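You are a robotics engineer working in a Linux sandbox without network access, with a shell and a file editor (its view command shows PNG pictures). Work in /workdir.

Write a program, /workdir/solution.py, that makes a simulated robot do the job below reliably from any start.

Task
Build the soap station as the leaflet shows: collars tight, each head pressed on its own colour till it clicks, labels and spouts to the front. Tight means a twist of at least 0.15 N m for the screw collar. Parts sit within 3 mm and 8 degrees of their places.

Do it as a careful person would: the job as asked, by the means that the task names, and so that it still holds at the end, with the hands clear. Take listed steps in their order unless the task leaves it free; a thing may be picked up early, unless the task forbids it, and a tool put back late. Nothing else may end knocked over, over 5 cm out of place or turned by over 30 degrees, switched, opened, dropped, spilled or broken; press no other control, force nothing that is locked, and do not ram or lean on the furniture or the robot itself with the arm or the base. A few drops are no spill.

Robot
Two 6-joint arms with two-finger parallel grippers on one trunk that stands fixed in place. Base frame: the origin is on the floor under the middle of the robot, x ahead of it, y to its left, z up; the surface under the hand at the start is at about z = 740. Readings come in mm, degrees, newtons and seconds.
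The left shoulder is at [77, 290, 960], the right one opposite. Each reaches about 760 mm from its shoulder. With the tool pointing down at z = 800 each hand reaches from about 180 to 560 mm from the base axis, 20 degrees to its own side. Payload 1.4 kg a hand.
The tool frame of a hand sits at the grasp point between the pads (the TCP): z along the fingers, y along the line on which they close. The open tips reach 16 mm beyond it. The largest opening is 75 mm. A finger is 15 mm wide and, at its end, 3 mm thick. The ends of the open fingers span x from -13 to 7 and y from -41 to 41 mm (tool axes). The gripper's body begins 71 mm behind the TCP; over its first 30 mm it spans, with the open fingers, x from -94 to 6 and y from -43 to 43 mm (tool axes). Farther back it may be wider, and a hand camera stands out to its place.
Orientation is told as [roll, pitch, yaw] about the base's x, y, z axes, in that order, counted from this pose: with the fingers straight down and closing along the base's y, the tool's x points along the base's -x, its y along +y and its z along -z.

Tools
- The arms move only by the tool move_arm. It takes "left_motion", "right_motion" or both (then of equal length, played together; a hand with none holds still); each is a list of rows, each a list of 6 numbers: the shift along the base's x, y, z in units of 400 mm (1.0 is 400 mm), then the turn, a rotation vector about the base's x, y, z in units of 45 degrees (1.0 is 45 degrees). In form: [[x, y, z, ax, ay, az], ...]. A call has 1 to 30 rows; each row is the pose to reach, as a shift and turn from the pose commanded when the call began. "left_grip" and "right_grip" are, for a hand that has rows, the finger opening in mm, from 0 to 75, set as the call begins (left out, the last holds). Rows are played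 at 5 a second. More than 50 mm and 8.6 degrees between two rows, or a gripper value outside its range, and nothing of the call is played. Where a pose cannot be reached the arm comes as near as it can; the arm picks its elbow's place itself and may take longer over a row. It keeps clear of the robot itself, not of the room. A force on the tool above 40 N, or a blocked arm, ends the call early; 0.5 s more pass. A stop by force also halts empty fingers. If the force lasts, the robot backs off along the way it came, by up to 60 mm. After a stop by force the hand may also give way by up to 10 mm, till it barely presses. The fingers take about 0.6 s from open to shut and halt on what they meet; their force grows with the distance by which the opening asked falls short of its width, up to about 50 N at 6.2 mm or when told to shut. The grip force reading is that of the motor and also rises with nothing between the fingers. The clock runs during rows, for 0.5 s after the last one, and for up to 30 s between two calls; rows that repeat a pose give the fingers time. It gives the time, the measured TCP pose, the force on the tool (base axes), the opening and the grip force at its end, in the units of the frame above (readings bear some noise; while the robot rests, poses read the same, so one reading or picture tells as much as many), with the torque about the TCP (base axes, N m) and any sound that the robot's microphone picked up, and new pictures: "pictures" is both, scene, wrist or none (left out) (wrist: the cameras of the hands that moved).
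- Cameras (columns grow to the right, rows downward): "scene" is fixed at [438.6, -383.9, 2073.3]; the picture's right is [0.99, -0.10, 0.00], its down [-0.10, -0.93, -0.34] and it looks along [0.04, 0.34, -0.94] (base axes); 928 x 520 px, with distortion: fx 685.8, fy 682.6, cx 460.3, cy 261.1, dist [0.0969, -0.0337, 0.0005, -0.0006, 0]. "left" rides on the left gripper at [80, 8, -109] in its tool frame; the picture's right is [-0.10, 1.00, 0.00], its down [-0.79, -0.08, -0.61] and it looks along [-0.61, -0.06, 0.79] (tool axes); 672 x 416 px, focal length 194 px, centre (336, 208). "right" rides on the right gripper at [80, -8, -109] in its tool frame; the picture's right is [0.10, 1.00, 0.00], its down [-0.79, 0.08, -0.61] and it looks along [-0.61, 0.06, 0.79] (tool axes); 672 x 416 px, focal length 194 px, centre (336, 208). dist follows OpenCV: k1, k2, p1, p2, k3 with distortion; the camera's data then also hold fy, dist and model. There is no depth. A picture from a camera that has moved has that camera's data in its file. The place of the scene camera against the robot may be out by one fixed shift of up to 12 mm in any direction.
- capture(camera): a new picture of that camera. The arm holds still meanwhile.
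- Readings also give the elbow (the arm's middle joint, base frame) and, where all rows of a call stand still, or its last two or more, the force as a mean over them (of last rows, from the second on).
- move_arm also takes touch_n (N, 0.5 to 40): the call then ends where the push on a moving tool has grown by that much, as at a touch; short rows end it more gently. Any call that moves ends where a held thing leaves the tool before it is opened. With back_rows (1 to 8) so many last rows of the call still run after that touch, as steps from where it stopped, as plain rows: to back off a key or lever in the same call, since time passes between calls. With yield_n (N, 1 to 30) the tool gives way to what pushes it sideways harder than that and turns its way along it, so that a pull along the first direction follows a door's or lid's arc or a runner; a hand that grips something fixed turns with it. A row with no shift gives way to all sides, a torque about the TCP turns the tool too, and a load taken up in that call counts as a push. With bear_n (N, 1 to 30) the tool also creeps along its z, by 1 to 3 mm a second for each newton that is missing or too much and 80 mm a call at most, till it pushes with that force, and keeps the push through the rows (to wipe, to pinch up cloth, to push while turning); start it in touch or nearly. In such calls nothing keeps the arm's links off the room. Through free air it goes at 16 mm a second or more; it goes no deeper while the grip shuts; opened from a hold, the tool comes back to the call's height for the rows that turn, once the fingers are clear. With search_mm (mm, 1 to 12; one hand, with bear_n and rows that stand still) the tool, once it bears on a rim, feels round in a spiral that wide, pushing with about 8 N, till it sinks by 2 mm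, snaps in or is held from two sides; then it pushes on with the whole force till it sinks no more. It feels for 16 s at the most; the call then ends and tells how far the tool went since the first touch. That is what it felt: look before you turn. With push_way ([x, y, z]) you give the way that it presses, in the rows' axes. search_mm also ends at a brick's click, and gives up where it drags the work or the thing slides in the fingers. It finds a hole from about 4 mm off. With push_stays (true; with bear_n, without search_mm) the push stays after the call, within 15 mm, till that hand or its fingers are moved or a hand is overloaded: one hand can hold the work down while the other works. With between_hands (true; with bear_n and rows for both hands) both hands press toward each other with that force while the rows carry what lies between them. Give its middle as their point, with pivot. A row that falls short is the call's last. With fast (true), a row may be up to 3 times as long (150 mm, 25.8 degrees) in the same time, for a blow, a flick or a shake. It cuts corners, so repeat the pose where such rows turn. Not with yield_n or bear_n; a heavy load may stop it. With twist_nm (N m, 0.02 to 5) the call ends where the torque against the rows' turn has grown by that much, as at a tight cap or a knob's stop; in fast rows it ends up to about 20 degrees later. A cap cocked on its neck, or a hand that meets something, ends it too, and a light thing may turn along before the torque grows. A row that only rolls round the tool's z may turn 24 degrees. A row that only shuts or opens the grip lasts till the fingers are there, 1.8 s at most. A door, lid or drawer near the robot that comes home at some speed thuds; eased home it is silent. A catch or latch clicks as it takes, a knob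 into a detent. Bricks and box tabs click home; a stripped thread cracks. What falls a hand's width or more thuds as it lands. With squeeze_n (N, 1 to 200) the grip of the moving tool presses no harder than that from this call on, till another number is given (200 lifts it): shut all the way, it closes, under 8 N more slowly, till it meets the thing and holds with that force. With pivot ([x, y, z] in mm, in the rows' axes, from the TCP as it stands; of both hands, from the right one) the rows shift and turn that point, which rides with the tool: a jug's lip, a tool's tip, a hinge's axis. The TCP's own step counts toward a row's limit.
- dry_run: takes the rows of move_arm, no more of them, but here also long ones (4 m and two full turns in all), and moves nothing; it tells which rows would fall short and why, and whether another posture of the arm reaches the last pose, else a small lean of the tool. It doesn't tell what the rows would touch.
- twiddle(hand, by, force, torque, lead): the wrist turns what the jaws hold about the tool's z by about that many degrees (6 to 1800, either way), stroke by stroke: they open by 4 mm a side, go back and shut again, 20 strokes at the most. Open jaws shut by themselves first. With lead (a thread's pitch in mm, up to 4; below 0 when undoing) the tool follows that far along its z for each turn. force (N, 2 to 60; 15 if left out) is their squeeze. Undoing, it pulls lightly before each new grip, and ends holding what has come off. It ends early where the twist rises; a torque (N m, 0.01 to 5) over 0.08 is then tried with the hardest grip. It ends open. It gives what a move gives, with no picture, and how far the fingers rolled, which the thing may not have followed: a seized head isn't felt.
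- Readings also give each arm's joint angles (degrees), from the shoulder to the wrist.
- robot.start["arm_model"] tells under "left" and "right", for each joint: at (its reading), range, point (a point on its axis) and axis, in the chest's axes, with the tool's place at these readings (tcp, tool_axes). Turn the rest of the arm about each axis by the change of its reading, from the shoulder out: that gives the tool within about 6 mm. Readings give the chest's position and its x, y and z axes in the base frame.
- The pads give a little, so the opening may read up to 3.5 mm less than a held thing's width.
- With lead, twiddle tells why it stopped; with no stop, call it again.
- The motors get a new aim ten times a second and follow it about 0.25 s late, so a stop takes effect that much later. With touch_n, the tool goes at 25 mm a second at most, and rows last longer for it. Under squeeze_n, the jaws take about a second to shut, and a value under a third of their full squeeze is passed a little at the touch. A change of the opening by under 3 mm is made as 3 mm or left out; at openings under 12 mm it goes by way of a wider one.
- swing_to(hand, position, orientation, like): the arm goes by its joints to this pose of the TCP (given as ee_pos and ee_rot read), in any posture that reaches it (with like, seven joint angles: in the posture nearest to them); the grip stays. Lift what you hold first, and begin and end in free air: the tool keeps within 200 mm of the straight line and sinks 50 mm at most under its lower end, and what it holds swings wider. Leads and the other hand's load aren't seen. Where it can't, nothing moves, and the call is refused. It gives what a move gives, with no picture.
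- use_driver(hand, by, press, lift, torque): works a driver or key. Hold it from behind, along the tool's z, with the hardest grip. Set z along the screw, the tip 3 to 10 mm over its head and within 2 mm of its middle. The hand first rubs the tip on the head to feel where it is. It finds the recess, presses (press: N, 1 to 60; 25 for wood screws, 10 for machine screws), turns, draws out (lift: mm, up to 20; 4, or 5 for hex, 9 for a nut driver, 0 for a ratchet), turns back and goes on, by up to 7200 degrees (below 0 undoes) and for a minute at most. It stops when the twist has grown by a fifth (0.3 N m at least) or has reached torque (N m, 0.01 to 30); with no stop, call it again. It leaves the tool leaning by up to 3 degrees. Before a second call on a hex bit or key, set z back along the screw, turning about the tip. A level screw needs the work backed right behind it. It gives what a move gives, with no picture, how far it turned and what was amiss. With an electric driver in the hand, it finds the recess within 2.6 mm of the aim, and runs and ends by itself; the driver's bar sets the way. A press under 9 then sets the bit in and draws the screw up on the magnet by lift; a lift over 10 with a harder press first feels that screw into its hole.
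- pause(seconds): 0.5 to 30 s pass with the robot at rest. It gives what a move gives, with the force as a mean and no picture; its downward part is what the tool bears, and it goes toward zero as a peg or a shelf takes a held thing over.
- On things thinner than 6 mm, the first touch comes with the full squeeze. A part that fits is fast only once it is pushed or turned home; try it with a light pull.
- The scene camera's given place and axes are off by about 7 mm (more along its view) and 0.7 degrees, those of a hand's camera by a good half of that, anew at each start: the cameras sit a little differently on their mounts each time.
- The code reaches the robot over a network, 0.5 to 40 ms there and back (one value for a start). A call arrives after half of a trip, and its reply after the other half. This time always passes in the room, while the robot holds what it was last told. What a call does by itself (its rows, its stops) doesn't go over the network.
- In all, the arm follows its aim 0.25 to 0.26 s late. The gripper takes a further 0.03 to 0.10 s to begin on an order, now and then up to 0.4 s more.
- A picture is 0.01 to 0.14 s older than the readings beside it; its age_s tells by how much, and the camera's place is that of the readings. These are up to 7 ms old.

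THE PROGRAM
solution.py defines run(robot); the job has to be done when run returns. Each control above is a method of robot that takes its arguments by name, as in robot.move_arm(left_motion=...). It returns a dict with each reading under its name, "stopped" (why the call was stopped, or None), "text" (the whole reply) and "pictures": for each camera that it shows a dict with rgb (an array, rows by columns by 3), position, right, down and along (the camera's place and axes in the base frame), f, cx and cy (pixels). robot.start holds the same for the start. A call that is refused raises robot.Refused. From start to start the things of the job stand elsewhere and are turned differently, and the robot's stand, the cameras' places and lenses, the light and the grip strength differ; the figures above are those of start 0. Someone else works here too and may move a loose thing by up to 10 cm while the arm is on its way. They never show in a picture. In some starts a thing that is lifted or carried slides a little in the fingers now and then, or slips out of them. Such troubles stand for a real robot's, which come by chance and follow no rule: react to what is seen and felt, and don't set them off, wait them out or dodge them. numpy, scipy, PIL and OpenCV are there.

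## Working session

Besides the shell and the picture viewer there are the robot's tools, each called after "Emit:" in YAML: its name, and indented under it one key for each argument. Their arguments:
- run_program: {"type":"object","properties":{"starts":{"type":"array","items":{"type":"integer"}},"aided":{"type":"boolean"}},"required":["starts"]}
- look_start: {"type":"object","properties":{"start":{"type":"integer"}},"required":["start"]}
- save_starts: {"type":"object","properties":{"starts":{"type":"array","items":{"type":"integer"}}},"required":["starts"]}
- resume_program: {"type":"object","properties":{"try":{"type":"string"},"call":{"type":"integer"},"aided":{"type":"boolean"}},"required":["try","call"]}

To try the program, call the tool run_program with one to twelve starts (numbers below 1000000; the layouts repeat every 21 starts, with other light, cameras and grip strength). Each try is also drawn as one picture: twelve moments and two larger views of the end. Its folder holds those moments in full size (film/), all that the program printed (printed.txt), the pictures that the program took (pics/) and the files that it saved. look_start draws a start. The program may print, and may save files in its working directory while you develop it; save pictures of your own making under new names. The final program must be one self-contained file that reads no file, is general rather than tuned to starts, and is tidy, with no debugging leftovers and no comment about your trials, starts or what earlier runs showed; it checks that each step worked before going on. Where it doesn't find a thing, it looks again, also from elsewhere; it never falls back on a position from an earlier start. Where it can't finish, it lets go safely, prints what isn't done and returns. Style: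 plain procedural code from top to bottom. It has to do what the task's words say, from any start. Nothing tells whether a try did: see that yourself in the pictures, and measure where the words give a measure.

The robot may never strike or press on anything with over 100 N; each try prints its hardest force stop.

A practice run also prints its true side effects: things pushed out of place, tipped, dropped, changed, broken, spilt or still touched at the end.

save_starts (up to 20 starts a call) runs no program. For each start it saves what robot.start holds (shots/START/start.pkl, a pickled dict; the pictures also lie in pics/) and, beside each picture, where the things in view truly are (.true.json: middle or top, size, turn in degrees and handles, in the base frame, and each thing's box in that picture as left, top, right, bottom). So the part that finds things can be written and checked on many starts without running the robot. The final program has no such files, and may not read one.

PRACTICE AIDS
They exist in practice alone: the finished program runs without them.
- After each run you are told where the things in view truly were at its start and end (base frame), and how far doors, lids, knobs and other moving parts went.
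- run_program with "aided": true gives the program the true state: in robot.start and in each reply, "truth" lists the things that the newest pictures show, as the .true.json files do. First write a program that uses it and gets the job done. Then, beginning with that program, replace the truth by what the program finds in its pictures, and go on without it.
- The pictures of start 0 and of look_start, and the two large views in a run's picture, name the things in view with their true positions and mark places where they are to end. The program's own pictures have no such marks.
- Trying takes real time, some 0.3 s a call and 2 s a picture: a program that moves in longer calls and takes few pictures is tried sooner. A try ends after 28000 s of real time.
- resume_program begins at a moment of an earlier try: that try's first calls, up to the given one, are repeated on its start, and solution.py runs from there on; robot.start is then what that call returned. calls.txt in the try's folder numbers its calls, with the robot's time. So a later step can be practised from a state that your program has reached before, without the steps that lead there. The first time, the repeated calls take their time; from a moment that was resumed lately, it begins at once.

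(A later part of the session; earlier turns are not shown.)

```bash
cd /workdir; cat src/50_motion.py src/55_survey.py
```

```text
# ---------------------------------------------------------------- keeping clear

def hand_points(hand, opening):
    return np.vstack([PALM_SKINS[hand]] + [FINGER_SKINS[side] + (0, side * opening / 2, 0) for side in (-1, 1)])


def gap_to(points, pose, bulk):
    """The least distance from points to a bulk at this pose; below zero they are inside."""
    local = moved(inverse(pose), points)
    least = np.inf
    for x, y, length, width, radius, bottom, top in bulk:
        u, v = np.abs(local[:, 0] - x) - length + radius, np.abs(local[:, 1] - y) - width + radius
        level = np.hypot(np.maximum(u, 0), np.maximum(v, 0)) + np.minimum(np.maximum(u, v), 0) - radius
        height = np.maximum(bottom - local[:, 2], local[:, 2] - top)
        outside = np.hypot(np.maximum(level, 0), np.maximum(height, 0))
        least = min(least, (outside + np.minimum(np.maximum(level, height), 0)).min())
    return least


def clearance(points, without=()):
    """The least distance from points in the room to the things; 40 at the most."""
    low, high, least = points.min(0), points.max(0), 40.0
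    for name, thing in THINGS.items():
        if name not in without and thing['hand'] is None and thing['pose'] is not None:
            place = thing['pose'][:3, 3]
            if math.hypot(*np.maximum(np.maximum(low - place, place - high), 0)) < thing['size'] + least:
                least = min(least, gap_to(points, thing['pose'], BULK[thing['kind']]))
    return least


def as_polar(hand, T):
    """A tool pose as azimuth and distance from the shoulder, height, yaw from the azimuth, lean and tilt."""
    x, y = T[:2, 3] - shoulder(hand)[:2, 3]
    azimuth, R = math.degrees(math.atan2(y, x)), T @ DOWN
    return np.array([azimuth, math.hypot(x, y), T[2, 3], wrapped(heading(R) - azimuth),
                     math.degrees(math.asin(np.clip(R[2, 0], -1, 1))), math.degrees(math.atan2(R[2, 1], R[2, 2]))])


def from_polar(hand, polar):
    azimuth, distance, z, yaw, lean, tilt = polar
    x, y = moved(shoulder(hand) @ turn('z', azimuth), (distance, 0, 0))[:2]
    return aim((x, y, z), azimuth + yaw, lean, tilt)


def polar_line(hand, a, b):
    """Poses from a to b, both polar, about 20 mm or 4 degrees apart."""
    change = b - a
    length = np.linalg.norm([math.radians(change[0]) * max(a[1], b[1]), change[1], change[2]])
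    count = max(1, math.ceil(max(length / 20, np.abs([change[0] + change[3], *change[4:]]).sum() / 4)))
    return [from_polar(hand, a + change * (i + 1) / count) for i in range(count)]


def route(hand, start, goal, opening, load=None, level=False):
    """Poses that lead from start to goal within reach and clear of everything, or None.

    The load is points on what the hand holds; with level, it is not tipped on the way.
    Where it can, the way leads high, above anything that may have been put on the table unseen.
    """
    points = hand_points(hand, opening) if load is None else np.vstack([hand_points(hand, opening), load])

    def room(T):
        """The clearance at a pose, and the height above the table."""
        there = moved(T, points)
        return min(clearance(there), there[:, 2].min() - TABLE), there[:, 2].min() - TABLE

    def passable(T, high):
        wanted = min(18, *(gap - 1.5 + 0.15 * max(0, apart(T, end) - 20) for end, gap, _ in ends))
        floor = min(130 * high, *(low - 2 + max(0, math.dist(T[:2, 3], end[:2, 3]) - 15) for end, _, low in ends))
        return leeway(hand, T) > least_leeway and np.greater(room(T), (wanted, floor)).all()

    def free(p, q, high=False):
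        poses = polar_line(hand, p, q)
        return all(passable(T, high) for T in poses[::-4] + poses)

    def over(high):
        """A way up, across and down again."""
        for height, distance in itertools.product(np.arange(min(a[2], b[2]), 1060, 30), (800, 560, 450)):
            way = [a] + [np.r_[end[0], min(end[1], distance), max(end[2], height), end[3:]] for end in (a, b)] + [b]
            if all(free(way[i], way[i + 1], high) for i in (1, 0, 2)):
                return way
        return None

    def grow(tree, target):
        """Add a branch towards the target to a list of (polar pose, way to it)."""
        node, way = min(tree, key=lambda item: np.linalg.norm((item[0] - target) * weights))
        share = min(1.0, 120 / (np.linalg.norm((target - node) * weights) + 1e-6))
        new = node + (target - node) * share
        if free(node, new):
            tree.append((new, way + [new]))
            return share == 1 or grow(tree, target)
        return False

    def roundabout():
        """A way found by growing trees from both ends until they meet."""
        low = np.r_[min(a[0], b[0]) - 35, 200, 800, -140, np.minimum(a, b)[4:] - (0 if level else 20, 0)]
        top = np.r_[max(a[0], b[0]) + 35, 680, 1090, 140, np.maximum(a, b)[4:] + (0 if level else 25, 0)]
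        trees, chance = ([(a, [a])], [(b, [b])]), np.random.default_rng(0)
        for attempt in range(700):
            this, other = trees[attempt % 2], trees[1 - attempt % 2]
            size = len(this)
            target = chance.uniform(low, top)
            if attempt % 3 == 0:
                target = this[0][0] + (target - this[0][0]) * chance.random(6) / 2
            grow(this, np.minimum(target, (np.inf,) * 4 + (86, np.inf)))
            if len(this) > size and grow(other, this[-1][0]):
                return trees[0][-1][1] + trees[1][-1][1][-2::-1]
        return None

    ends = [(start, *room(start)), (goal, *room(goal))]
    least_leeway = min(2, leeway(hand, start) - 1, leeway(hand, goal) - 1)
    a, b, weights = as_polar(hand, start), as_polar(hand, goal), np.array([7, 1, 1, 2, 3.5, 3.5])
    high_way = [a, b] if free(a, b, True) else over(True)
    way = high_way or over(False) or roundabout()
    if way is None:
        return None
    poses, at = [], 0
    while at < len(way) - 1:
        to = next(i for i in range(len(way) - 1, at, -1) if i == at + 1 or free(way[at], way[i], bool(high_way)))
        poses, at = poses + polar_line(hand, way[at], way[to]), to
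    return poses


# ---------------------------------------------------------------- moving

PARKING = (30, 260, 1000, 0, 0)
WRIST_STIFFNESS = 240.0   # N mm for each degree


def as_row(start, T):
    return np.r_[(T[:3, 3] - start[:3, 3]) / 400, untwist(T @ inverse(start))[:3] / 45]


def command_for(hand, T):
    """The pose to command so that the tool truly comes to this one."""
    command = shoulder(hand) @ forward(hand, joints_for(hand, T)[0])
    trim = ARMS[hand]['trim']
    return shift(*command[:3, 3]) @ twist(trim) @ shift(*-command[:3, 3]) @ command


def play(hand, poses, grip=None, rest=0, **options):
    """Move the tool through these poses, then rest for some rows."""
    commands = [command_for(hand, T) for T in poses]
    if grip is not None:
        options[hand + '_grip'], ARMS[hand]['shut'] = float(grip), grip == 0
    return send(hand, commands + (commands[-1:] or [ARMS[hand]['command']]) * rest, **options)


def in_steps(commands):
    """The poses after the first, with more between them where a step is too long for one row."""
    steps = []
    for before, command in zip(commands, commands[1:]):
        row = as_row(before, command)
        count = max(1, math.ceil(max(np.linalg.norm(row[:3]) * 400 / 45, np.linalg.norm(row[3:]) * 45 / 8.2)))
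        steps += [shift(*(before[:3, 3] + row[:3] * 400 * share)) @ twist(np.r_[row[3:] * 45 * share, 0, 0, 0])
                  @ shift(*-before[:3, 3]) @ before for share in np.arange(1, count + 1) / count]
    return steps


def send(hand, commands, may_stop=False, **options):
    """Give the arm rows for these commanded poses. Gives why it stopped, if it may, or None."""
    arm = ARMS[hand]
    while commands:
        commands = in_steps([arm['command']] + commands)
        rows = [as_row(arm['command'], command) for command in commands[:30]]
        rows = list(itertools.takewhile(lambda row: np.linalg.norm(row[3:]) < 3.7, rows))
        try:
            reply = JOB['reply'] = JOB['robot'].move_arm(**{hand + '_motion': [row.tolist() for row in rows]}, **options)
        except JOB['robot'].Refused as refusal:
            raise Trouble(f'a move of the {hand} hand was refused: {refusal}') from None
        arm['command'], commands = commands[len(rows) - 1], commands[len(rows):]
        if reply['stopped'] or 'out of reach' in reply['text']:
            arm['command'], arm['trim'] = read_pose(hand), np.zeros(6)
        if reply['stopped'] and not may_stop:
            raise Trouble(f"the {hand} hand was stopped: {reply['stopped']}")
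        if reply['stopped']:
            return reply['stopped']
    return None


def meets_body(hand, poses):
    """Ask the robot whether its own body is in the way of these poses, which lead on from where the tool is."""
    some = poses[::-math.ceil(len(poses) / 30)][::-1]
    rows = [as_row(ARMS[hand]['command'], command_for(hand, T)).tolist() for T in some]
    try:
        return "robot's body" in JOB['robot'].dry_run(**{hand + '_motion': rows})['text']
    except JOB['robot'].Refused:
        return False


def glide(hand, T, speed=12.0, **options):
    """Move straight to a pose, gently at both ends, at about this many mm a row."""
    arm = ARMS[hand]
    start = true_pose(hand, backward(hand, inverse(shoulder(hand)) @ arm['command'])[0], arm['errors'])
    start = shift(*start[:3, 3]) @ inverse(twist(arm['trim'])) @ shift(*-start[:3, 3]) @ start
    change = untwist(inverse(start) @ T)
    count = 3 + int(max(np.linalg.norm(change[3:]), 3 * np.linalg.norm(change[:3])) / speed)
    return play(hand, [start @ twist(change * (1 - math.cos(math.pi * (i + 1) / count)) / 2) for i in range(count)], **options)


def shortfall(hand, T):
    """The turn and shift, in the room's axes, that the tool lacks to this pose."""
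    row = as_row(tool(hand), T)
    return np.r_[row[3:] * 45, row[:3] * 400]


def nudge(hand, T, **options):
    """A short, gentle move."""
    before = ARMS[hand]['command']
    change = untwist(inverse(before) @ command_for(hand, T))
    return send(hand, [before @ twist(change * share) for share in (0.15, 0.5, 0.85, 1)], **options)


def steer(hand, T):
    """Make up for what the soft joints fall short of this pose, in the moves to come."""
    limit = np.repeat((3.0, 12.0), 3)
    ARMS[hand]['trim'] = np.clip(ARMS[hand]['trim'] + shortfall(hand, T) * (0.3, 0.3, 0.3, 0.5, 0.5, 0.3), -limit, limit)


def braced(hand, T, push):
    """The pose to aim at so that the soft wrist gives way to this one when the tool pushes down."""
    q = joints_for(hand, T)[0]
    levers = np.array([(forward(hand, q + step) - forward(hand, q))[2, 3] for step in np.eye(6)[3:]]) / math.radians(1)
    return true_pose(hand, q - np.r_[0, 0, 0, push * levers / WRIST_STIFFNESS], ARMS[hand]['errors'])


def descend(hand, T, start=12):
    """Come down to this pose in short, even steps, steering on the way, so that friction keeps its direction."""
    glide(hand, raised(T, start + 3), 8)
    nudge(hand, raised(T, start))
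    for height in range(start, 0, -3):
        steer(hand, raised(T, height))
        nudge(hand, raised(T, height - 3))


def load_points(hand):
    """Points on what the hand holds, in the tool's axes."""
    arm = ARMS[hand]
    return moved(inverse(arm['grasp']), skin(THINGS[arm['held']]['shape'], 9)) if arm['held'] else None


def post(hand, azimuth, distance, z, yaw, lean):
    """A pose given for the left hand, or its mirror image for the right one."""
    return from_polar(hand, (azimuth * SIDE[hand], distance, z, yaw * SIDE[hand], lean, 0))


def travel(hand, goal, grip=None, alone=True):
    """Go to a pose round whatever is in the way, with the other hand parked."""
    if alone:
        park('left' if hand == 'right' else 'right')
    arm = ARMS[hand]
    opening = max(JOB['reply'][hand + '_opening'], grip or 0)
    level = bool(arm['held']) and THINGS[arm['held']]['kind'] in ('bottle', 'bar')
    poses = route(hand, tool(hand), goal, opening, load_points(hand), level)
    if poses is None:
        raise Trouble(f'the {hand} hand has no free way')
    arm['trim'] = np.zeros(6)
    play(hand, poses[:1] + poses[1:-2:2] + poses[-2:], grip)
    if apart(tool(hand), goal) > 30:
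        raise Trouble(f'the {hand} hand does not get to its place')


def park(hand):
    if apart(tool(hand), post(hand, *PARKING)) > 40:
        travel(hand, post(hand, *PARKING), alone=False)


def look(hand):
    return make_view(hand, JOB['robot'].capture(camera=hand)['pictures'][hand])


def in_sight(hand, T, point):
    """Whether a point is within the camera's picture with the tool at this pose."""
    view = make_view(hand, JOB['robot'].start['pictures'][hand])
    return in_picture(view, moved(inverse(T @ ARMS[hand]['mount']), point))


def begin(robot):
    JOB.update(robot=robot, reply=robot.start)
    THINGS.clear()
    add_thing('stand', 'stand', np.eye(4))
    for hand in SIDE:
        picture = robot.start['pictures'][hand]
        eye = shift(*picture['position'])
        eye[:3, :3] = Rotation.from_matrix(np.array([picture['right'], picture['down'], picture['along']]).T).as_matrix()
        ARMS[hand] = dict(mount=inverse(read_pose(hand)) @ eye, command=read_pose(hand), trim=np.zeros(6),
                          held=None, grasp=None, shut=False)
        set_errors(hand, np.zeros(18))
# ---------------------------------------------------------------- looking round

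# Where each hand takes its first pictures: azimuth, distance, height, yaw and lean.
SURVEY = ((-35, 300, 970, 0, 10), (-25, 380, 980, 0, 40), (-30, 380, 950, 40, 0), (-35, 410, 950, -50, 8),
          (0, 330, 960, -70, 15), (25, 380, 970, -90, 10), (10, 360, 990, 0, 35), (-10, 380, 970, 95, 10), PARKING)


def views_from(places):
    """A view from each of these (hand, tool pose) that there is a way to."""
    for hand, T in places:
        if route(hand, tool(hand), T, 75):
            travel(hand, T, 75)
            yield look(hand)


def survey_views():
    return list(views_from((hand, post(hand, *place)) for hand in SIDE for place in SURVEY))


def vantages(point, hands):
    """(hand, tool pose, camera's place) for the views that can be had of a point."""
    options = []
    for hand, yaw, lean, aside in itertools.product(hands, range(0, 360, 20), (0, -20, 20, 40, 55), (0, -150, 150)):
        T = aim(point, yaw, lean) @ shift(-20, aside, -170 + abs(aside) / 2)
        T = raised(T, max(0, TABLE + 165 - T[2, 3]))
        if leeway(hand, T) > 8 and clearance(moved(T, hand_points(hand, 75))) > 25:
            options.append((hand, T, (T @ ARMS[hand]['mount'])[:3, 3]))
    return options


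def views_of(point, hands=tuple(SIDE), count=5, side=None):
    """New views of a point, each from as far as can be from those before; with a side, only from that direction."""
    options, eyes = vantages(point, hands), []
    if side is not None:
        options = [item for item in options if (item[2] - point) @ side > 0.45 * math.dist(item[2], point) + 20]
    for _ in range(min(count, len(options))):
        hand, T, eye = options.pop(int(np.argmax([
            min((math.dist(eye, other) for other in eyes), default=0) - apart(T, tool(hand)) / 4 for hand, T, eye in options])))
        eyes.append(eye)
        yield from views_from([(hand, T)])


def good_fits(views, guesses, **options):
    """(view, fit of the holder) for those of one hand's views in which the holder fits well."""
    fits = [(view, fit_thing(view, THINGS['holder'], on_table(guess, 3, 1), guess, **options))
            for view, guess in zip(views, guesses)]
    usual = np.percentile([result['share'] for _, result in fits], 80)
    return [(view, result) for view, result in fits if result['share'] > max(0.3, 0.72 * usual) and result['length'] > 40]


def gauge(views):
    """Find the holder, and by it the errors of both arms. Tells whether that worked."""
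    def own(hand):
        return [view for view in views if view['hand'] == hand]

    def sightings(hand):
        return good_fits(own(hand), itertools.repeat(holder['pose']), slide=9, sway=(1, 4))

    holder = add_thing('holder', 'holder')
    seen = {hand: [(candidates(holder, [view], shift(), 1, reach=450) or [(0, shift())])[0] for view in own(hand)]
            for hand in SIDE}
    best, first = max(seen['left'] + seen['right'], key=lambda item: item[0])[1], []
    for hand in SIDE:
        guesses = [turned_like(pose, best) if apart(pose, best) < 70 else best for _, pose in seen[hand]]
        first.append(good_fits(own(hand), guesses, slide=18, sway=(3, 10)))
    if min(map(len, first)) < 2:
        return False
    holder['pose'] = best
    calibrate_arms(first[0] + first[1])
    find_leaflet(views)
    for hand in SIDE:
        views.extend(views_of(raised(holder['pose'], 40)[:3, 3], [hand], 8 - len(sightings(hand))))
    calibrate_arms(sightings('left') + sightings('right'))
    set_pose(holder, holder['pose'])
    return True


def find_leaflet(views):
    """The leaflet is only something to keep clear of."""
    THINGS.pop('leaflet', None)
    leaflet = add_thing('leaflet', 'leaflet')
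    for score, pose in candidates(leaflet, views, shift(), 1):
        if score > 0.45:
            set_pose(leaflet, pose)
    if leaflet['pose'] is None:
        del THINGS['leaflet']


def make_sure_of_front(thing, views):
    """Tell the front from these views and, while it is in doubt, from views of the two likeliest sides."""
    find_front(thing, views)
    sides = [-(thing['pose'] @ turn('z', k * SYMMETRY[thing['kind']]))[:3, 1] for k in np.argsort(-thing['votes'])[:2]]
    middle = moved(thing['pose'], (0, 0, 45))
    more = itertools.chain(*(views_of(middle, count=2, side=side) for side in sides))
    while front_in_doubt(thing) and (view := next(more, None)):
        find_front(thing, [view])
    if thing['kind'] == 'holder' and front_in_doubt(thing):
        raise Stuck("the front of the holder can't be told")


def search(thing):
    """Look for a thing round where it last was, then all over the table."""
    views = survey_views()
    if thing['last'] is not None:
        views += views_of((*thing['last'][:2, 3], TABLE + 20), count=3)
        find(thing, views, 9, centre=thing['last'][:2, 3], reach=250)
    if thing['pose'] is None:
        find(thing, views, 9)
    if thing['pose'] is None:
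        for place in ((750, 300), (750, -100), (500, -500), (250, -200), (250, 200), (500, 550)):
            views += views_of((*place, TABLE), count=2)
        if not find(thing, views, 9):
            raise Stuck(f"the {thing['name']} is nowhere to be seen")
    if thing['kind'] in ('holder', 'bottle'):
        make_sure_of_front(thing, views)


def survey():
    """Find everything that the job needs."""
    views = survey_views()
    for hand in SIDE:
        calibrate_mount(hand, [view for view in views if view['hand'] == hand])
    if not gauge(views):
        for place in ((350, 200), (350, -200), (550, 0)):
            for hand in SIDE:
                views += views_of((*place, TABLE), [hand], 2)
        if not gauge(views):
            raise Stuck('the holder is nowhere to be seen')
    find_leaflet(views)
    block = add_thing('block', 'block')
    for number in (1, 2, 3):
        set_seat(add_thing(f'insert {number}', 'insert'), block, shift(60 * (number - 2), 0, 100.5))
    loose = ([block, add_thing('bar', 'bar')]
             + [add_thing(f'{colour} {kind}', kind, None, colour) for kind in ('bottle', 'head') for colour in COLOURS]
             + [add_thing(f'collar {number}', 'collar') for number in (1, 2, 3)])
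    for thing in loose:
        find(thing, views)
    for thing in [THINGS['holder']] + loose:
        if thing['pose'] is None:
            search(thing)
        elif thing['kind'] in ('holder', 'bottle'):
            make_sure_of_front(thing, views)
    JOB['places'] = [thing['pose'][:2, 3] for thing in loose]
```

```bash
cd /workdir; cat src/60_plan.py
```

```text
# ---------------------------------------------------------------- choosing a grip

LEANS = (0, 10, -10, 20, -20, 30, -30, 40, -40, 50, 60, 70, 78, 85)
LIFT = dict(bottle=70, bar=45, insert=108, collar=35, head=35)      # straight up from where it is taken
HOVER = dict(bottle=36, bar=42, insert=104, collar=60, head=40)     # where it is lined up, above its seat
ENTRY = dict(bottle=27, bar=31, insert=32, collar=32, head=13)      # just short of the narrow part of the way
SHORT = dict(bottle=0, bar=12, insert=0, collar=10, head=0)         # where it is let go


def lifted(T, by):
    """A pose raised straight up or, close to the robot's stand, up and away from it."""
    return shift(0.8 * by * (T[0, 3] < 215), 0, by) @ T


def grip_at(point, yaw, lean, width, cost=0.0, floor=None, skew=0, tilt=0):
    """A way to take a thing: the tool's pose on it before the fingers shut, and once they hold it.

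    With a floor, the fingertips come down to that height. Fingers that shut askew turn the thing square to them.
    """
    T = shift(*point) @ turn('x', tilt) @ aim((0, 0, 0), yaw, lean) @ shift(z=-8)
    if floor is not None:
        T = raised(T, floor - moved(T, [(-7, 0, 17), (7.5, 0, 17)])[:, 2].min())
    return dict(pose=shift(*point) @ turn('z', skew) @ inverse(shift(*point)) @ T, held=T, width=width, skew=skew,
                opening=min(75.0, width + 16 + abs(skew) * 0.6),
                cost=cost + 0.1 * abs(lean) + 0.5 * abs(skew) + 0.8 * abs(tilt))


def grips(kind):
    """The ways to take a thing that stands upright, in its own axes."""
    around, origin = range(0, 360, 15), (0, 0, 0)
    if kind == 'bottle':
        return ([grip_at((0, 0, 68), yaw, lean, 48) for yaw in range(0, 360, 90) for lean in LEANS]
                + [grip_at(origin, yaw, lean, 24, 5, 93.5) for yaw in around for lean in LEANS])
    if kind == 'bar':
        return [grip_at((x, 0, 0), yaw, lean, 42, abs(x) / 3 + 10 * (floor > 0), floor, skew, tilt)
                for x in (0, -25, 25) for yaw in (0, 180) for skew in (0, -10, 10, -18, 18, -26, 26)
                for lean in (0, 15, -15, 30, -30, 38, 45, 50) for floor, tilt in ((-5, 0), (3, 0), (0.5, -16), (0.5, 16))]
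    if kind == 'insert':
        return [grip_at(origin, yaw, lean, 13, 0, 4.5) for yaw in range(0, 360, 10) for lean in LEANS]
    if kind == 'collar':
        return [grip_at(origin, yaw, lean, 33, 0, 4.5) for yaw in around for lean in LEANS[:11]]
    return [grip_at(origin, yaw, lean, 27, abs(wrapped(yaw - 90, 180)) / 15, 4.5) for yaw in around
            for lean in LEANS[:11] if abs(wrapped(yaw - 90, 180)) <= 45]


def reach_cost(hand, T, lift):
    least = min(leeway(hand, T), leeway(hand, lifted(T, lift)))
    return 0.02 * max(0, 22 - least) ** 2 if least > 1.5 else math.inf


def room_cost(hand, thing, pose, grasp, lift, opening):
    """How cramped the hand is on a thing at this pose, and on the way up."""
    points, *higher = (moved(lifted(pose @ grasp, up), hand_points(hand, opening)) for up in (0, lift / 2, lift))
    palm = points[:len(PALM_SKINS[hand])]
    least = min(palm[:, 2].min() - TABLE - 5, *(clearance(some, [thing['name']]) for some in (points, *higher)))
    if least < 2.5 or points[:, 2].min() < TABLE + 2.5 or gap_to(points, pose, BULK[thing['kind']]) < 1.5:
        return math.inf
    return 0.15 * max(0, 12 - least) ** 2


def grip_cost(hand, thing, pose, grip, use):
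    """How awkward a grip is to 'take', to 'leave' or to 'fit' a thing at this pose; infinite if it can't be used."""
    kind = thing['kind']
    low, high = (SHORT[kind], HOVER[kind]) if use == 'fit' else (0, LIFT[kind])
    grasp, opening = (grip['pose'], grip['opening']) if use == 'take' else (grip['held'], grip['width'] + 10)
    cost = reach_cost(hand, raised(pose @ grasp, low), high - low)
    if cost < math.inf:
        cost += room_cost(hand, thing, raised(pose, low), grasp, high - low, opening)
    if cost < math.inf and use == 'take' and grip['skew']:
        turned = moved(pose @ grasp @ inverse(grip['held']), skin(thing['shape'], 9))
        cost += math.inf if clearance(turned, [thing['name'], 'rest']) < 8 else 0
    return cost


def goals_like(thing, goal):
    """The poses in which a thing is as good as at this goal."""
    period = dict(bar=180, insert=10, collar=15).get(thing['kind'], 360)
    return [goal @ turn('z', yaw) for yaw in range(0, 360, period)]


def usable(thing, poses, use):
    """(cost, hand, number of the grip, pose) for the grips that work on a thing at any of these poses, best first.

    A grip that is like one tried before counts as worse.
    """
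    found, costs = [], {}
    for hand, (number, grip), pose in itertools.product(SIDE, enumerate(GRIPS[thing['kind']]), poses):
        T = pose @ grip['pose' if use == 'take' else 'held']
        key = hand, grip['width'], (np.round(T, 3) + 0.0).tobytes()
        if key not in costs:
            costs[key] = grip_cost(hand, thing, pose, grip, use) + 4 * sum(
                hand == other and np.linalg.norm(untwist(inverse(T) @ tried)[:3]) < 25 for other, tried in thing['tried'])
        if costs[key] < math.inf:
            found.append((costs[key] + grip['cost'] / 2, hand, number, pose))
    return sorted(found, key=lambda item: item[0])


def carries(thing, takes, puts):
    """The plans that join a way of taking a thing to a way of putting it, best first."""
    ends = {}
    for cost, hand, number, goal in puts:
        ends.setdefault((hand, number), []).append((cost, goal))
    plans = [dict(cost=cost + more + np.linalg.norm(untwist(inverse(start) @ goal)[:3]) / 400, hand=hand, number=number,
                  grip=GRIPS[thing['kind']][number], start=start, goal=goal)
             for cost, hand, number, start in takes for more, goal in ends.get((hand, number), ())]
    return sorted(plans, key=lambda plan: plan['cost'])


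def can_approach(hand, thing, T, opening):
    """Whether there is a way to a tool pose on a thing. Near the robot's own body, the robot is asked."""
    way = route(hand, tool(hand), lifted(T, LIFT[thing['kind']]), opening)
    near = gap_to(moved(T, hand_points(hand, opening)), np.eye(4), BULK['stand']) < 60
    return way is not None and not (near and meets_body(hand, way + [T]))


def has_way(thing, plan):
    hand, kind, grip = plan['hand'], thing['kind'], plan['grip']
    T = plan['start'] @ grip['pose']
    if not can_approach(hand, thing, T, grip['opening']):
        return False
    thing['hand'] = hand
    way = route(hand, lifted(T, LIFT[kind]), raised(plan['goal'] @ grip['held'], HOVER[kind]),
                grip['width'], moved(inverse(grip['held']), skin(thing['shape'], 9)), kind in ('bottle', 'bar'))
    thing['hand'] = None
    return way is not None


def first_with_way(thing, plans):
    """The first of these plans that can be carried out, trying each tool pose once and only so many."""
    failed = []
    for plan in plans:
        T = plan['start'] @ plan['grip']['pose']
        if len(failed) < 12 and not any(np.allclose(T, other, atol=0.01) for other in failed):
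            if has_way(thing, plan):
                return plan
            failed.append(T)
    return None


def free_spots(thing):
    """Places among the things, and so on the table, where this one has room."""
    known = np.array([other['last'][:2, 3] for other in THINGS.values() if other['kind'] not in ('stand', 'leaflet')])
    sides = ConvexHull(np.vstack([known, JOB['places']])).equations
    spots = []
    for x, y in itertools.product(range(260, 640, 20), range(-440, 441, 20)):
        if (sides @ (x, y, 1)).max() < 10:
            room = min(gap_to(np.array([(x, y, TABLE + z) for z in (5, 110)]), other['pose'], BULK[other['kind']])
                       for other in THINGS.values() if other is not thing and other['pose'] is not None)
            spots.append((min(room, 110) - abs(math.hypot(x - 60, abs(y) - 300) - 380) / 8, x, y))
    chosen = []
    for _, x, y in sorted(spots, reverse=True):
        if all(math.dist((x, y), other) > 90 for other in chosen):
            chosen.append((x, y))
    return chosen[:6]


def plan_relay(thing, takes, puts):
    """The best plan for setting a thing down on the table such that it can then be carried to its goal, or None."""
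    body, best = skin(thing['shape'], 9), None
    for x, y in free_spots(thing):
        poses = [shift(x, y, TABLE) @ turn('z', yaw) @ RESTS[thing['kind']][-(thing['kind'] == 'bar')] for yaw in range(0, 360, 30)]
        poses = [pose for pose in poses if clearance(moved(pose, body), [thing['name']]) > 15]
        onward = {id(plan['start']): plan['cost'] for plan in carries(thing, usable(thing, poses, 'take'), puts)[::-1]}
        plans = [dict(plan, cost=plan['cost'] + onward[id(plan['goal'])], relay=True)
                 for plan in carries(thing, takes, usable(thing, poses, 'leave')) if id(plan['goal']) in onward]
        plan = first_with_way(thing, sorted(plans, key=lambda plan: plan['cost']))
        if plan and (best is None or plan['cost'] < best['cost']):
            best = plan
        if best and best['cost'] < takes[0][0] + puts[0][0] + 6:
            break
    return best


def plan_carry(thing, goal):
    """How to bring a thing to its goal: straight there or, where that is awkward, first to a better place."""
    takes, puts = usable(thing, [thing['pose']], 'take'), usable(thing, goals_like(thing, goal), 'fit')
    if not takes or not puts:
        return None
    plan = first_with_way(thing, carries(thing, takes, puts))
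    needed = plan is None or front_in_doubt(thing)
    if needed or (plan['cost'] > takes[0][0] + puts[0][0] + 15 and thing['kind'] != 'insert'):
        relay = plan_relay(thing, takes, puts)
        if relay and (needed or relay['cost'] + 8 < plan['cost']):
            return relay
    return plan


GRIPS = {kind: grips(kind) for kind in LIFT}
```

```bash
cd /workdir; cat src/70_job.py
```

```text
# ---------------------------------------------------------------- taking and putting

SQUEEZE = dict(bottle=25, bar=50, insert=30, collar=35, head=50)
SEATS = dict(bottle=FLOOR, bar=BAR_SEAT, insert=FLOOR + NECK_TOP, collar=118.0, head=152.0)
LOWEST = dict(bottle=-1, bar=7, insert=-1, collar=8, head=0)           # how far a part is lowered, above its seat
FAR_ENOUGH = dict(bottle=8, bar=14, insert=12, collar=22, head=5)      # held back above this, it has not gone in
LOOSE = dict(collar=6.0, head=2.0)                                     # how high it rests until it is fastened


def lost(thing):
    """Forget where a thing is, with all that sits on it, and give the trouble to raise."""
    set_pose(THINGS[thing['base'] or thing['name']], None)
    return Trouble(f"the {thing['name']} is no longer where it was")


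def take_stock(view, point):
    """Make sure that the loose things near a point have not been moved."""
    for thing in THINGS.values():
        if (thing['kind'] in ('block', *LIFT) and thing['base'] is None and thing['hand'] is None
                and math.dist(thing['pose'][:2, 3], point[:2]) < thing['size'] + 130):
            result = fit_things(view, group(thing), thing['pose'], on_table(thing['pose'], 4, 4), slide=9, sway=(0.3, 1.5))
            if result['length'] > 40 and result['share'] < 0.25 and looks_bare(view, thing):
                raise lost(thing)


def check_label(view, thing):
    """Make sure that a view agrees with where a bottle's label is taken to be."""
    votes = front_votes(thing, view)
    if votes[0] < votes.max() - 0.5:
        thing.update(base=None, seat=None, votes=0)
        make_sure_of_front(thing, [view])
        raise Trouble(f"the label of the {thing['name']} is on another side")


def see_loose(view, thing, pose, doubt, slide=0):
    """Correct the pose of a thing that is to be taken. Gives the pose and the doubt that is left."""
    base = THINGS[thing['base'] or thing['name']]
    members = [(other, inverse(thing['seat']) @ seat) for other, seat in group(base)] if thing['base'] else group(base)
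    result = fit_things(view, members, pose, doubt, slide=slide)
    if (result['share'] < 0.3 and (slide or result['length'] > 30)) or apart(result['pose'], thing['pose']) > 16:
        raise lost(thing)
    return result['pose'], result['doubt']


def see_held(view, slack=1):
    """Correct the grasp by a picture: the thing may have sunk or swung between the fingers, a big one also shifted."""
    arm, thing = ARMS[view['hand']], THINGS[view['held']]
    pose = camera(view) @ inverse(arm['grasp'] @ arm['mount'])
    pads = arm['grasp'] @ shift(z=8)
    swing = (6, 4, 8) if thing['kind'] == 'bar' else (0.5, 3, 0.5)
    doubt = (spread((*swing, 0.4, 0.4, 0.4), pads) + spread((0, 0, 3, 0, 0, 4), shift(*pads[:3, 3]))
             + spread((0, 0, 0, slack, 0, slack), pads) * (thing['size'] > 110))
    result = fit_thing(view, thing, doubt, pose, sway=(0, 0), slide=9)
    if result['share'] > 0.3:
        view['grasp'] = arm['grasp'] = inverse(arm['mount'] @ result['in_camera'])


def holds(hand):
    return JOB['reply'][hand + '_opening'] > 6


def shut(hand, thing, grip, squeeze):
    play(hand, [], grip=0, rest=6, squeeze_n=squeeze)
    if not (holds(hand) and grip['width'] * 0.7 - 3 < JOB['reply'][hand + '_opening'] < grip['width'] + 6):
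        play(hand, [], grip=grip['opening'], rest=3)
        glide(hand, lifted(tool(hand), 35))
        raise Trouble(f"the fingers missed the {thing['name']}")


def let_go(hand, rise):
    """Open the fingers and go up."""
    T = tool(hand)
    play(hand, [], grip=min(75, JOB['reply'][hand + '_opening'] + 12), rest=4)
    ARMS[hand].update(held=None, grasp=None)
    glide(hand, lifted(T, rise))


def take(hand, thing, grip):
    arm, lift = ARMS[hand], LIFT[thing['kind']]
    thing['tried'].append((hand, thing['pose'] @ grip['pose']))
    travel(hand, lifted(thing['pose'] @ grip['pose'], min(lift, 70)), grip['opening'])
    view = look(hand)
    take_stock(view, thing['pose'][:3, 3])
    eye = inverse(thing['pose']) @ camera(view)
    pose, doubt = see_loose(view, thing, thing['pose'], on_table(thing['pose'], 4, 3) + spread((0.3, 0.3, 0.3, 1, 1, 1), eye)
                            + spread((0, 0, 0, 0, 0, 2), inverse(upright(thing['pose'], 0)) @ thing['pose']), slide=12)
    if thing['kind'] == 'bottle':
        check_label(view, thing)
    for attempt in range(3):
        descend(hand, pose @ grip['pose'], 9)
        pose, doubt = see_loose(look(hand), thing, pose, doubt)
        miss = (inverse(pose @ grip['pose']) @ tool(hand))[:3, 3]
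        if np.abs(miss).max() < 2.5:
            break
    if np.abs(miss).max() > 6:
        glide(hand, lifted(tool(hand), 35))
        raise Trouble(f"the fingers do not get to the {thing['name']}")
    shut(hand, thing, grip, SQUEEZE[thing['kind']])
    miss = inverse(pose @ grip['pose']) @ tool(hand)
    arm.update(held=thing['name'], grasp=grip['held'] @ miss @ shift(y=-miss[1, 3]))
    thing.update(hand=hand, pose=pose @ grip['pose'] @ inverse(grip['held']))
    glide(hand, lifted(tool(hand), lift))
    if not holds(hand):
        raise Trouble(f"the {thing['name']} slipped out")
    see_held(look(hand), 4 if grip['skew'] else 1)


def lower(hand, T, start, end):
    """Go down towards a pose, from one height above it to another, until something holds the tool back."""
    descend(hand, raised(T, start))
    for height in np.linspace(start, end, math.ceil((start - end) / 4) + 1)[1:]:
        nudge(hand, raised(T, height))
        lag = -shortfall(hand, raised(T, height))[5]
        if lag > 4.5:
            nudge(hand, raised(T, height + lag - 1))
            return


def set_down(hand, pose):
    """Put the held thing on the table, or back where it came from."""
    thing = THINGS[ARMS[hand]['held']]
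    travel(hand, lifted(pose @ ARMS[hand]['grasp'], LIFT[thing['kind']]))
    see_held(look(hand))
    lower(hand, pose @ ARMS[hand]['grasp'], 10, -6)
    if apart(pose, thing['pose']) > 1:
        thing.update(base=None, seat=None)
    thing.update(hand=None, pose=pose, last=pose)
    let_go(hand, LIFT[thing['kind']])


def see_station(view, station=None, doubt=None):
    """Where the holder lies for this hand in this posture, and the doubt about it. An earlier result may be given."""
    holder = THINGS['holder']
    if station is not None:
        result = fit_things(view, group(holder), station, doubt, sway=(0.2, 1.2))
        return result['pose'], result['doubt']
    for sway, slide in (((0.5, 2.5), 6), ((1.5, 6), 21)):
        result = fit_things(view, group(holder), holder['pose'], spread(np.full(6, 0.01)), sway=sway, slide=slide)
        if result['share'] > 0.25 or result['length'] < 25:
            return result['pose'], result['doubt']
    raise lost(holder)


def see_place(view, station, seat):
    """Where a part is to go: the bottle and what is already on it have some play."""
    stack = [(thing, inverse(seat) @ place) for thing, place in group(THINGS['holder'])[1:]
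             if thing['kind'] != 'bar' and apart(raised(place, seat[2, 3] - place[2, 3]), seat) < 10]
    if not stack:
        return station @ seat
    return fit_things(view, stack[1:] or stack, station @ seat, spread((0.2, 0.2, 0.5, 0.8, 0.8, 0.1)), sway=(0, 0))['pose']


def viewpoints(hand, goal):
    """From where a seat is looked at, as shifts of the held part from its goal; the last is straight above it.

    The bar hides the holder unless it is held aside, and a hand that leans far has to draw back to see it.
    """
    arm = ARMS[hand]
    kind, T = THINGS[arm['held']]['kind'], goal @ arm['grasp']
    if kind == 'bar':
        return [shift(*goal[:3, 1] * aside) @ shift(z=height) for aside, height in ((-40, 42), (40, 42), (0, 35))
                if not aside or leeway(hand, shift(*goal[:3, 1] * aside) @ raised(T, height)) > 2]
    if kind != 'insert':
        return [shift(z=HOVER[kind])]
    points, first = np.vstack([hand_points(hand, 13), load_points(hand)]), shift(z=HOVER[kind])
    for back in range(30, 151, 30):
        farther = shift(*-T[:2, 2] * back, HOVER[kind] + 5)
        if in_sight(hand, first @ T, moved(goal, (0, 0, -12))) or leeway(hand, farther @ T) < 3:
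            break
        first = farther if clearance(moved(farther @ T, points)) > 8 else first
    return [first, shift(z=45)]


def line_up(hand, seat):
    """Bring the held part over its seat by what the camera shows. Gives the pose that it is to have."""
    arm = ARMS[hand]
    kind = THINGS[arm['held']]['kind']
    station, doubt, goal = None, None, THINGS['holder']['pose'] @ seat
    for offset in viewpoints(hand, goal):
        if station is None:
            travel(hand, offset @ goal @ arm['grasp'])
        else:
            glide(hand, raised(goal @ arm['grasp'], HOVER[kind]))
            glide(hand, offset @ goal @ arm['grasp'])
        view = look(hand)
        see_held(view)
        station, doubt = see_station(view, station, doubt)
        goal = station @ seat if kind == 'bar' else see_place(view, station, seat)
    glide(hand, offset @ goal @ arm['grasp'])
    return goal


def put(hand, seat):
    """Lower the held part into or onto its place and let it go. If it is held back, try a little to each side."""
    arm, holder = ARMS[hand], THINGS['holder']
    thing = THINGS[arm['held']]
    kind = thing['kind']
    for ahead, aside in ((0, 0), (2, 0), (-2, 0), (0, 0), (0, 2), (0, -2)):
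        goal = line_up(hand, seat)
        goal = shift(*moved(turn('z', heading(goal @ arm['grasp'] @ DOWN)), (ahead, aside, 0))) @ goal
        lower(hand, goal @ arm['grasp'], ENTRY[kind], LOWEST[kind])
        see_held(look(hand))
        if (inverse(goal) @ tool(hand) @ inverse(arm['grasp']))[2, 3] < FAR_ENOUGH[kind]:
            thing.update(hand=None, seen=False, fast=kind not in LOOSE, clicked=False, turned=0, tried=[])
            set_seat(thing, holder, raised(seat, LOOSE.get(kind, 0)))
            let_go(hand, 70 if kind == 'bottle' else 50)
            return
        glide(hand, raised(goal @ arm['grasp'], HOVER[kind]))
    raise Trouble(f"the {thing['name']} does not go in")


def see_seated(view, thing, seat):
    """Where a seat is for this hand, and the turn and shift by which the part on it is off; None if that doesn't show."""
    goal = see_station(view)[0] @ seat
    tip = 1 if thing['kind'] in LOOSE else 2
    result = fit_thing(view, thing, spread((tip, tip, 5, 1, 1, 6)), goal @ inverse(seat) @ thing['seat'], sway=(0, 0), slide=12)
    return goal, untwist(inverse(goal) @ result['pose']) if result['share'] > 0.33 else None


def check(thing, seat):
    """Make sure that a part sits in its place, as far down as it should by now; if not, note where it is."""
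    holder, hand, last = THINGS['holder'], min(SIDE, key=lambda hand: apart(tool(hand), thing['pose'])), None
    for view in itertools.chain([look(hand)], views_of(thing['pose'][:3, 3], count=3)):
        error = see_seated(view, thing, seat)[1]
        if error is None:
            continue
        last, room = error, 3 if thing['fast'] else 3 + 3 * LOOSE[thing['kind']]
        if (np.abs(error[:2]).max() < 6 and np.hypot(*error[3:5]) < 3 and -4 < error[5] < room
                and (abs(error[2]) < 5 or not thing['fast'] or thing['kind'] in ('insert', 'collar'))):
            if thing['kind'] == 'bottle':
                check_label(view, thing)
            thing['seen'] = True
            return
    if thing['clicked'] or thing['turned']:
        thing.update(seen=True, fast=False)
    else:
        thing.update(base=None, seat=None)
        set_pose(thing, None if last is None else holder['pose'] @ seat @ twist(last))
    raise Trouble(f"the {thing['name']} does not sit right")


# ---------------------------------------------------------------- fastening

def collar_grip(pose, yaw, lean):
    return shift(*pose[:3, 3]) @ grip_at((0, 0, 0), yaw, lean, 33, 0, 4.5)['pose']


def plan_strokes(thing):
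    """The hand, the lean and the first and last yaw for the longest clockwise strokes on a collar."""
    best = None
    for hand, lean in itertools.product(SIDE, (0, 10, 20, 30, 40)):
        yaws = as_polar(hand, thing['pose'])[0] + np.arange(100, -101, -5)
        points = hand_points(hand, 45)
        poses = [collar_grip(raised(thing['pose'], -LOOSE['collar']), yaw, lean) for yaw in yaws]
        fine = [min(leeway(hand, T), leeway(hand, raised(T, 50))) > 6 and clearance(moved(T, points), [thing['name']]) > 3.5
                for T in poses]
        runs, count = ndimage.label(fine)
        for part in (yaws[runs == number + 1] for number in range(count)):
            merit = np.ptp(part) - 1.5 * lean - apart(tool(hand), thing['pose']) / 15
            if np.ptp(part) >= 30 and (best is None or merit > best[0]):
                best = merit, hand, lean, part[0], part[-1]
    if best is None:
        raise Stuck(f"the {thing['name']} can't be turned")
    return best[1:]


def tighten(thing, seat):
    """Screw a collar down, stroke by stroke, until the twist has risen well above what is asked."""
    def twist_now():
        return JOB['reply'][hand + '_torque'][2]

    hand, lean, first, last = plan_strokes(thing)
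    travel(hand, raised(collar_grip(thing['pose'], first, lean), 42), 45)
    goal, error = see_seated(look(hand), thing, seat)
    pose = goal @ shift(*np.clip(thing['seat'][:3, 3] - seat[:3, 3] if error is None else error[3:], (-2, -2, 0), (2, 2, 8)))
    descend(hand, collar_grip(pose, first, lean), 9)
    levels = []
    while thing['turned'] < 1800:
        shut(hand, thing, dict(width=33, opening=45), 50)
        yaw, careful = first, 0
        while yaw > last:
            step = min(4 if careful else 40, yaw - last)
            pose[2, 3] = max(goal[2, 3], pose[2, 3] - step * 3 / 360)
            poses = [raised(collar_grip(pose, yaw - step * share, lean), -3) for share in np.linspace(0, 1, int(step / 8) + 2)[1:]]
            stopped = play(hand, poses, may_stop=True, **({} if careful else dict(twist_nm=0.22)))
            reached = yaw + wrapped(as_polar(hand, tool(hand))[[0, 3]].sum() - yaw) if stopped else yaw - step
            thing['turned'], yaw = thing['turned'] + max(yaw - reached, 1), reached
            level = np.median(levels) if levels else 0.0
            if careful and twist_now() > level + 0.33:
                nudge(hand, collar_grip(pose, yaw + 6, lean))
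                let_go(hand, 50)
                thing.update(seen=False, fast=True)
                set_seat(thing, THINGS['holder'], seat)
                return
            if stopped or twist_now() > level + 0.2:
                careful = 6
            elif not careful:
                levels.append(twist_now())
            careful = max(0, careful - 1)
        play(hand, [], grip=45, rest=4)
        play(hand, [collar_grip(pose, yaw, lean) for yaw in np.linspace(last, first, int((first - last) / 8) + 2)])
    glide(hand, raised(tool(hand), 50))
    thing.update(base=None, seat=None)
    raise Trouble(f"the {thing['name']} does not get tight")


def push_down(hand, T):
    """Push down from a pose, ever harder, until there is a click. Tells whether there was one."""
    idle, push = JOB['reply'][hand + '_contact_force'][2], 0
    for depth in range(3, 50, 3):
        stopped = nudge(hand, braced(hand, raised(T, -depth), push), may_stop=True)
        if 'snap' in str(JOB['reply'].get('heard')):
            return True
        if stopped or np.linalg.norm(shortfall(hand, T)[3:5]) > 14:
            break
        push = JOB['reply'][hand + '_contact_force'][2] - idle
        push = push + 2 if push > 4 else 0
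    return False


def press(thing, seat):
    """Take hold of a head on its stem, turn its spout to the front and push until it clicks."""
    options = usable(thing, [thing['pose']], 'take')
    if not options:
        raise Stuck(f"the {thing['name']} can't be pressed")
    _, hand, number, _ = options[0]
    grip = GRIPS['head'][number]
    thing['tried'].append((hand, thing['pose'] @ grip['pose']))
    travel(hand, raised(thing['pose'] @ grip['pose'], LIFT['head']), grip['opening'])
    goal, error = see_seated(look(hand), thing, seat)
    if error is None:
        thing['seen'] = False
        raise Trouble(f"the {thing['name']} does not show on its stem")
    goal = goal @ shift(*error[3:])
    descend(hand, goal @ turn('z', error[2]) @ grip['pose'], 9)
    shut(hand, thing, grip, SQUEEZE['head'])
    T = goal @ grip['pose']
    nudge(hand, T)
    thing['clicked'] = thing['clicked'] or push_down(hand, T)
    glide(hand, raised(T, -3), 6)
    let_go(hand, 50)
    if not thing['clicked']:
        raise Trouble(f"the {thing['name']} does not click")
    thing.update(seen=False, fast=True)
    set_seat(thing, THINGS['holder'], seat)


# ---------------------------------------------------------------- the job

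def empty_hands():
    """Put back what a hand still holds, and open fingers that are shut on something that stays."""
    for hand, arm in ARMS.items():
        if arm['held'] and holds(hand):
            set_down(hand, THINGS[arm['held']]['pose'])
        elif arm['held']:
            THINGS[arm['held']].update(hand=None, base=None, seat=None, pose=None, last=tool(hand))
            arm.update(held=None, grasp=None)
        elif arm['shut']:
            let_go(hand, 50)


def recover():
    empty_hands()
    for thing in list(THINGS.values()):
        if thing['pose'] is None and thing['base'] is None:
            search(thing)


def bring(kind, colour, seat):
    """Carry the handiest fitting part to a seat on the holder, or first to a better place on the table."""
    holder = THINGS['holder']
    plans = [(plan_carry(thing, holder['pose'] @ seat), thing) for thing in THINGS.values()
             if thing['kind'] == kind and thing['base'] != 'holder' and thing['colour'] in (None, colour)]
    if not any(plan for plan, _ in plans):
        raise Trouble(f'no {kind} for the {colour} pocket can be brought')
    plan, thing = min((item for item in plans if item[0]), key=lambda item: item[0]['cost'] + 8 * ('relay' in item[0]))
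    take(plan['hand'], thing, plan['grip'])
    if 'relay' not in plan:
        put(plan['hand'], inverse(holder['pose']) @ plan['goal'])
        return
    set_down(plan['hand'], plan['goal'])
    if front_in_doubt(thing):
        make_sure_of_front(thing, [look(plan['hand'])])


def fit_part(kind, colour, x):
    """Bring, check and fasten one part, and deal with what goes wrong on the way. Tells whether it is done."""
    seat, troubles = shift(x, 0, SEATS[kind]), 0
    for step in range(14):
        try:
            recover()
            thing = next((thing for thing, place in group(THINGS['holder'])
                          if thing['kind'] == kind and abs(place[0, 3] - x) < 1), None)
            if thing is None:
                bring(kind, colour, seat)
            elif not thing['seen']:
                check(thing, upright(thing['seat'], SEATS[kind]))
            elif not thing['fast']:
                (tighten if kind == 'collar' else press)(thing, upright(thing['seat'], SEATS[kind]))
            else:
                return True
        except Trouble as trouble:
            print(f'Trouble: {trouble}')
            troubles += 1
            if troubles == 4:
                break
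    return False


def assemble():
    """Do the leaflet's steps in their order. Within a step the farthest pocket comes first; one that fails, again at the end."""
    pockets = sorted(zip(COLOURS, (-PITCH, 0, PITCH)),
                     key=lambda pocket: -np.linalg.norm(moved(THINGS['holder']['pose'], (pocket[1], 0, 0))))
    for kind in SEATS:
        left = [('middle', 0)] if kind == 'bar' else pockets
        for attempt in range(2):
            left = [pocket for pocket in left if not fit_part(kind, *pocket)]
        if left:
            raise Stuck(f'the {kind} for the {left[0][0]} pocket could not be fitted')


def run(robot):
    begin(robot)
    try:
        survey()
        assemble()
    except (Trouble, Stuck) as reason:
        print(f'Not done: {reason}, and the steps after it are left')
    for step in (empty_hands, lambda: park('left'), lambda: park('right')):
        try:
            step()
        except Trouble as trouble:
            print(f'Not done: {trouble}')
```

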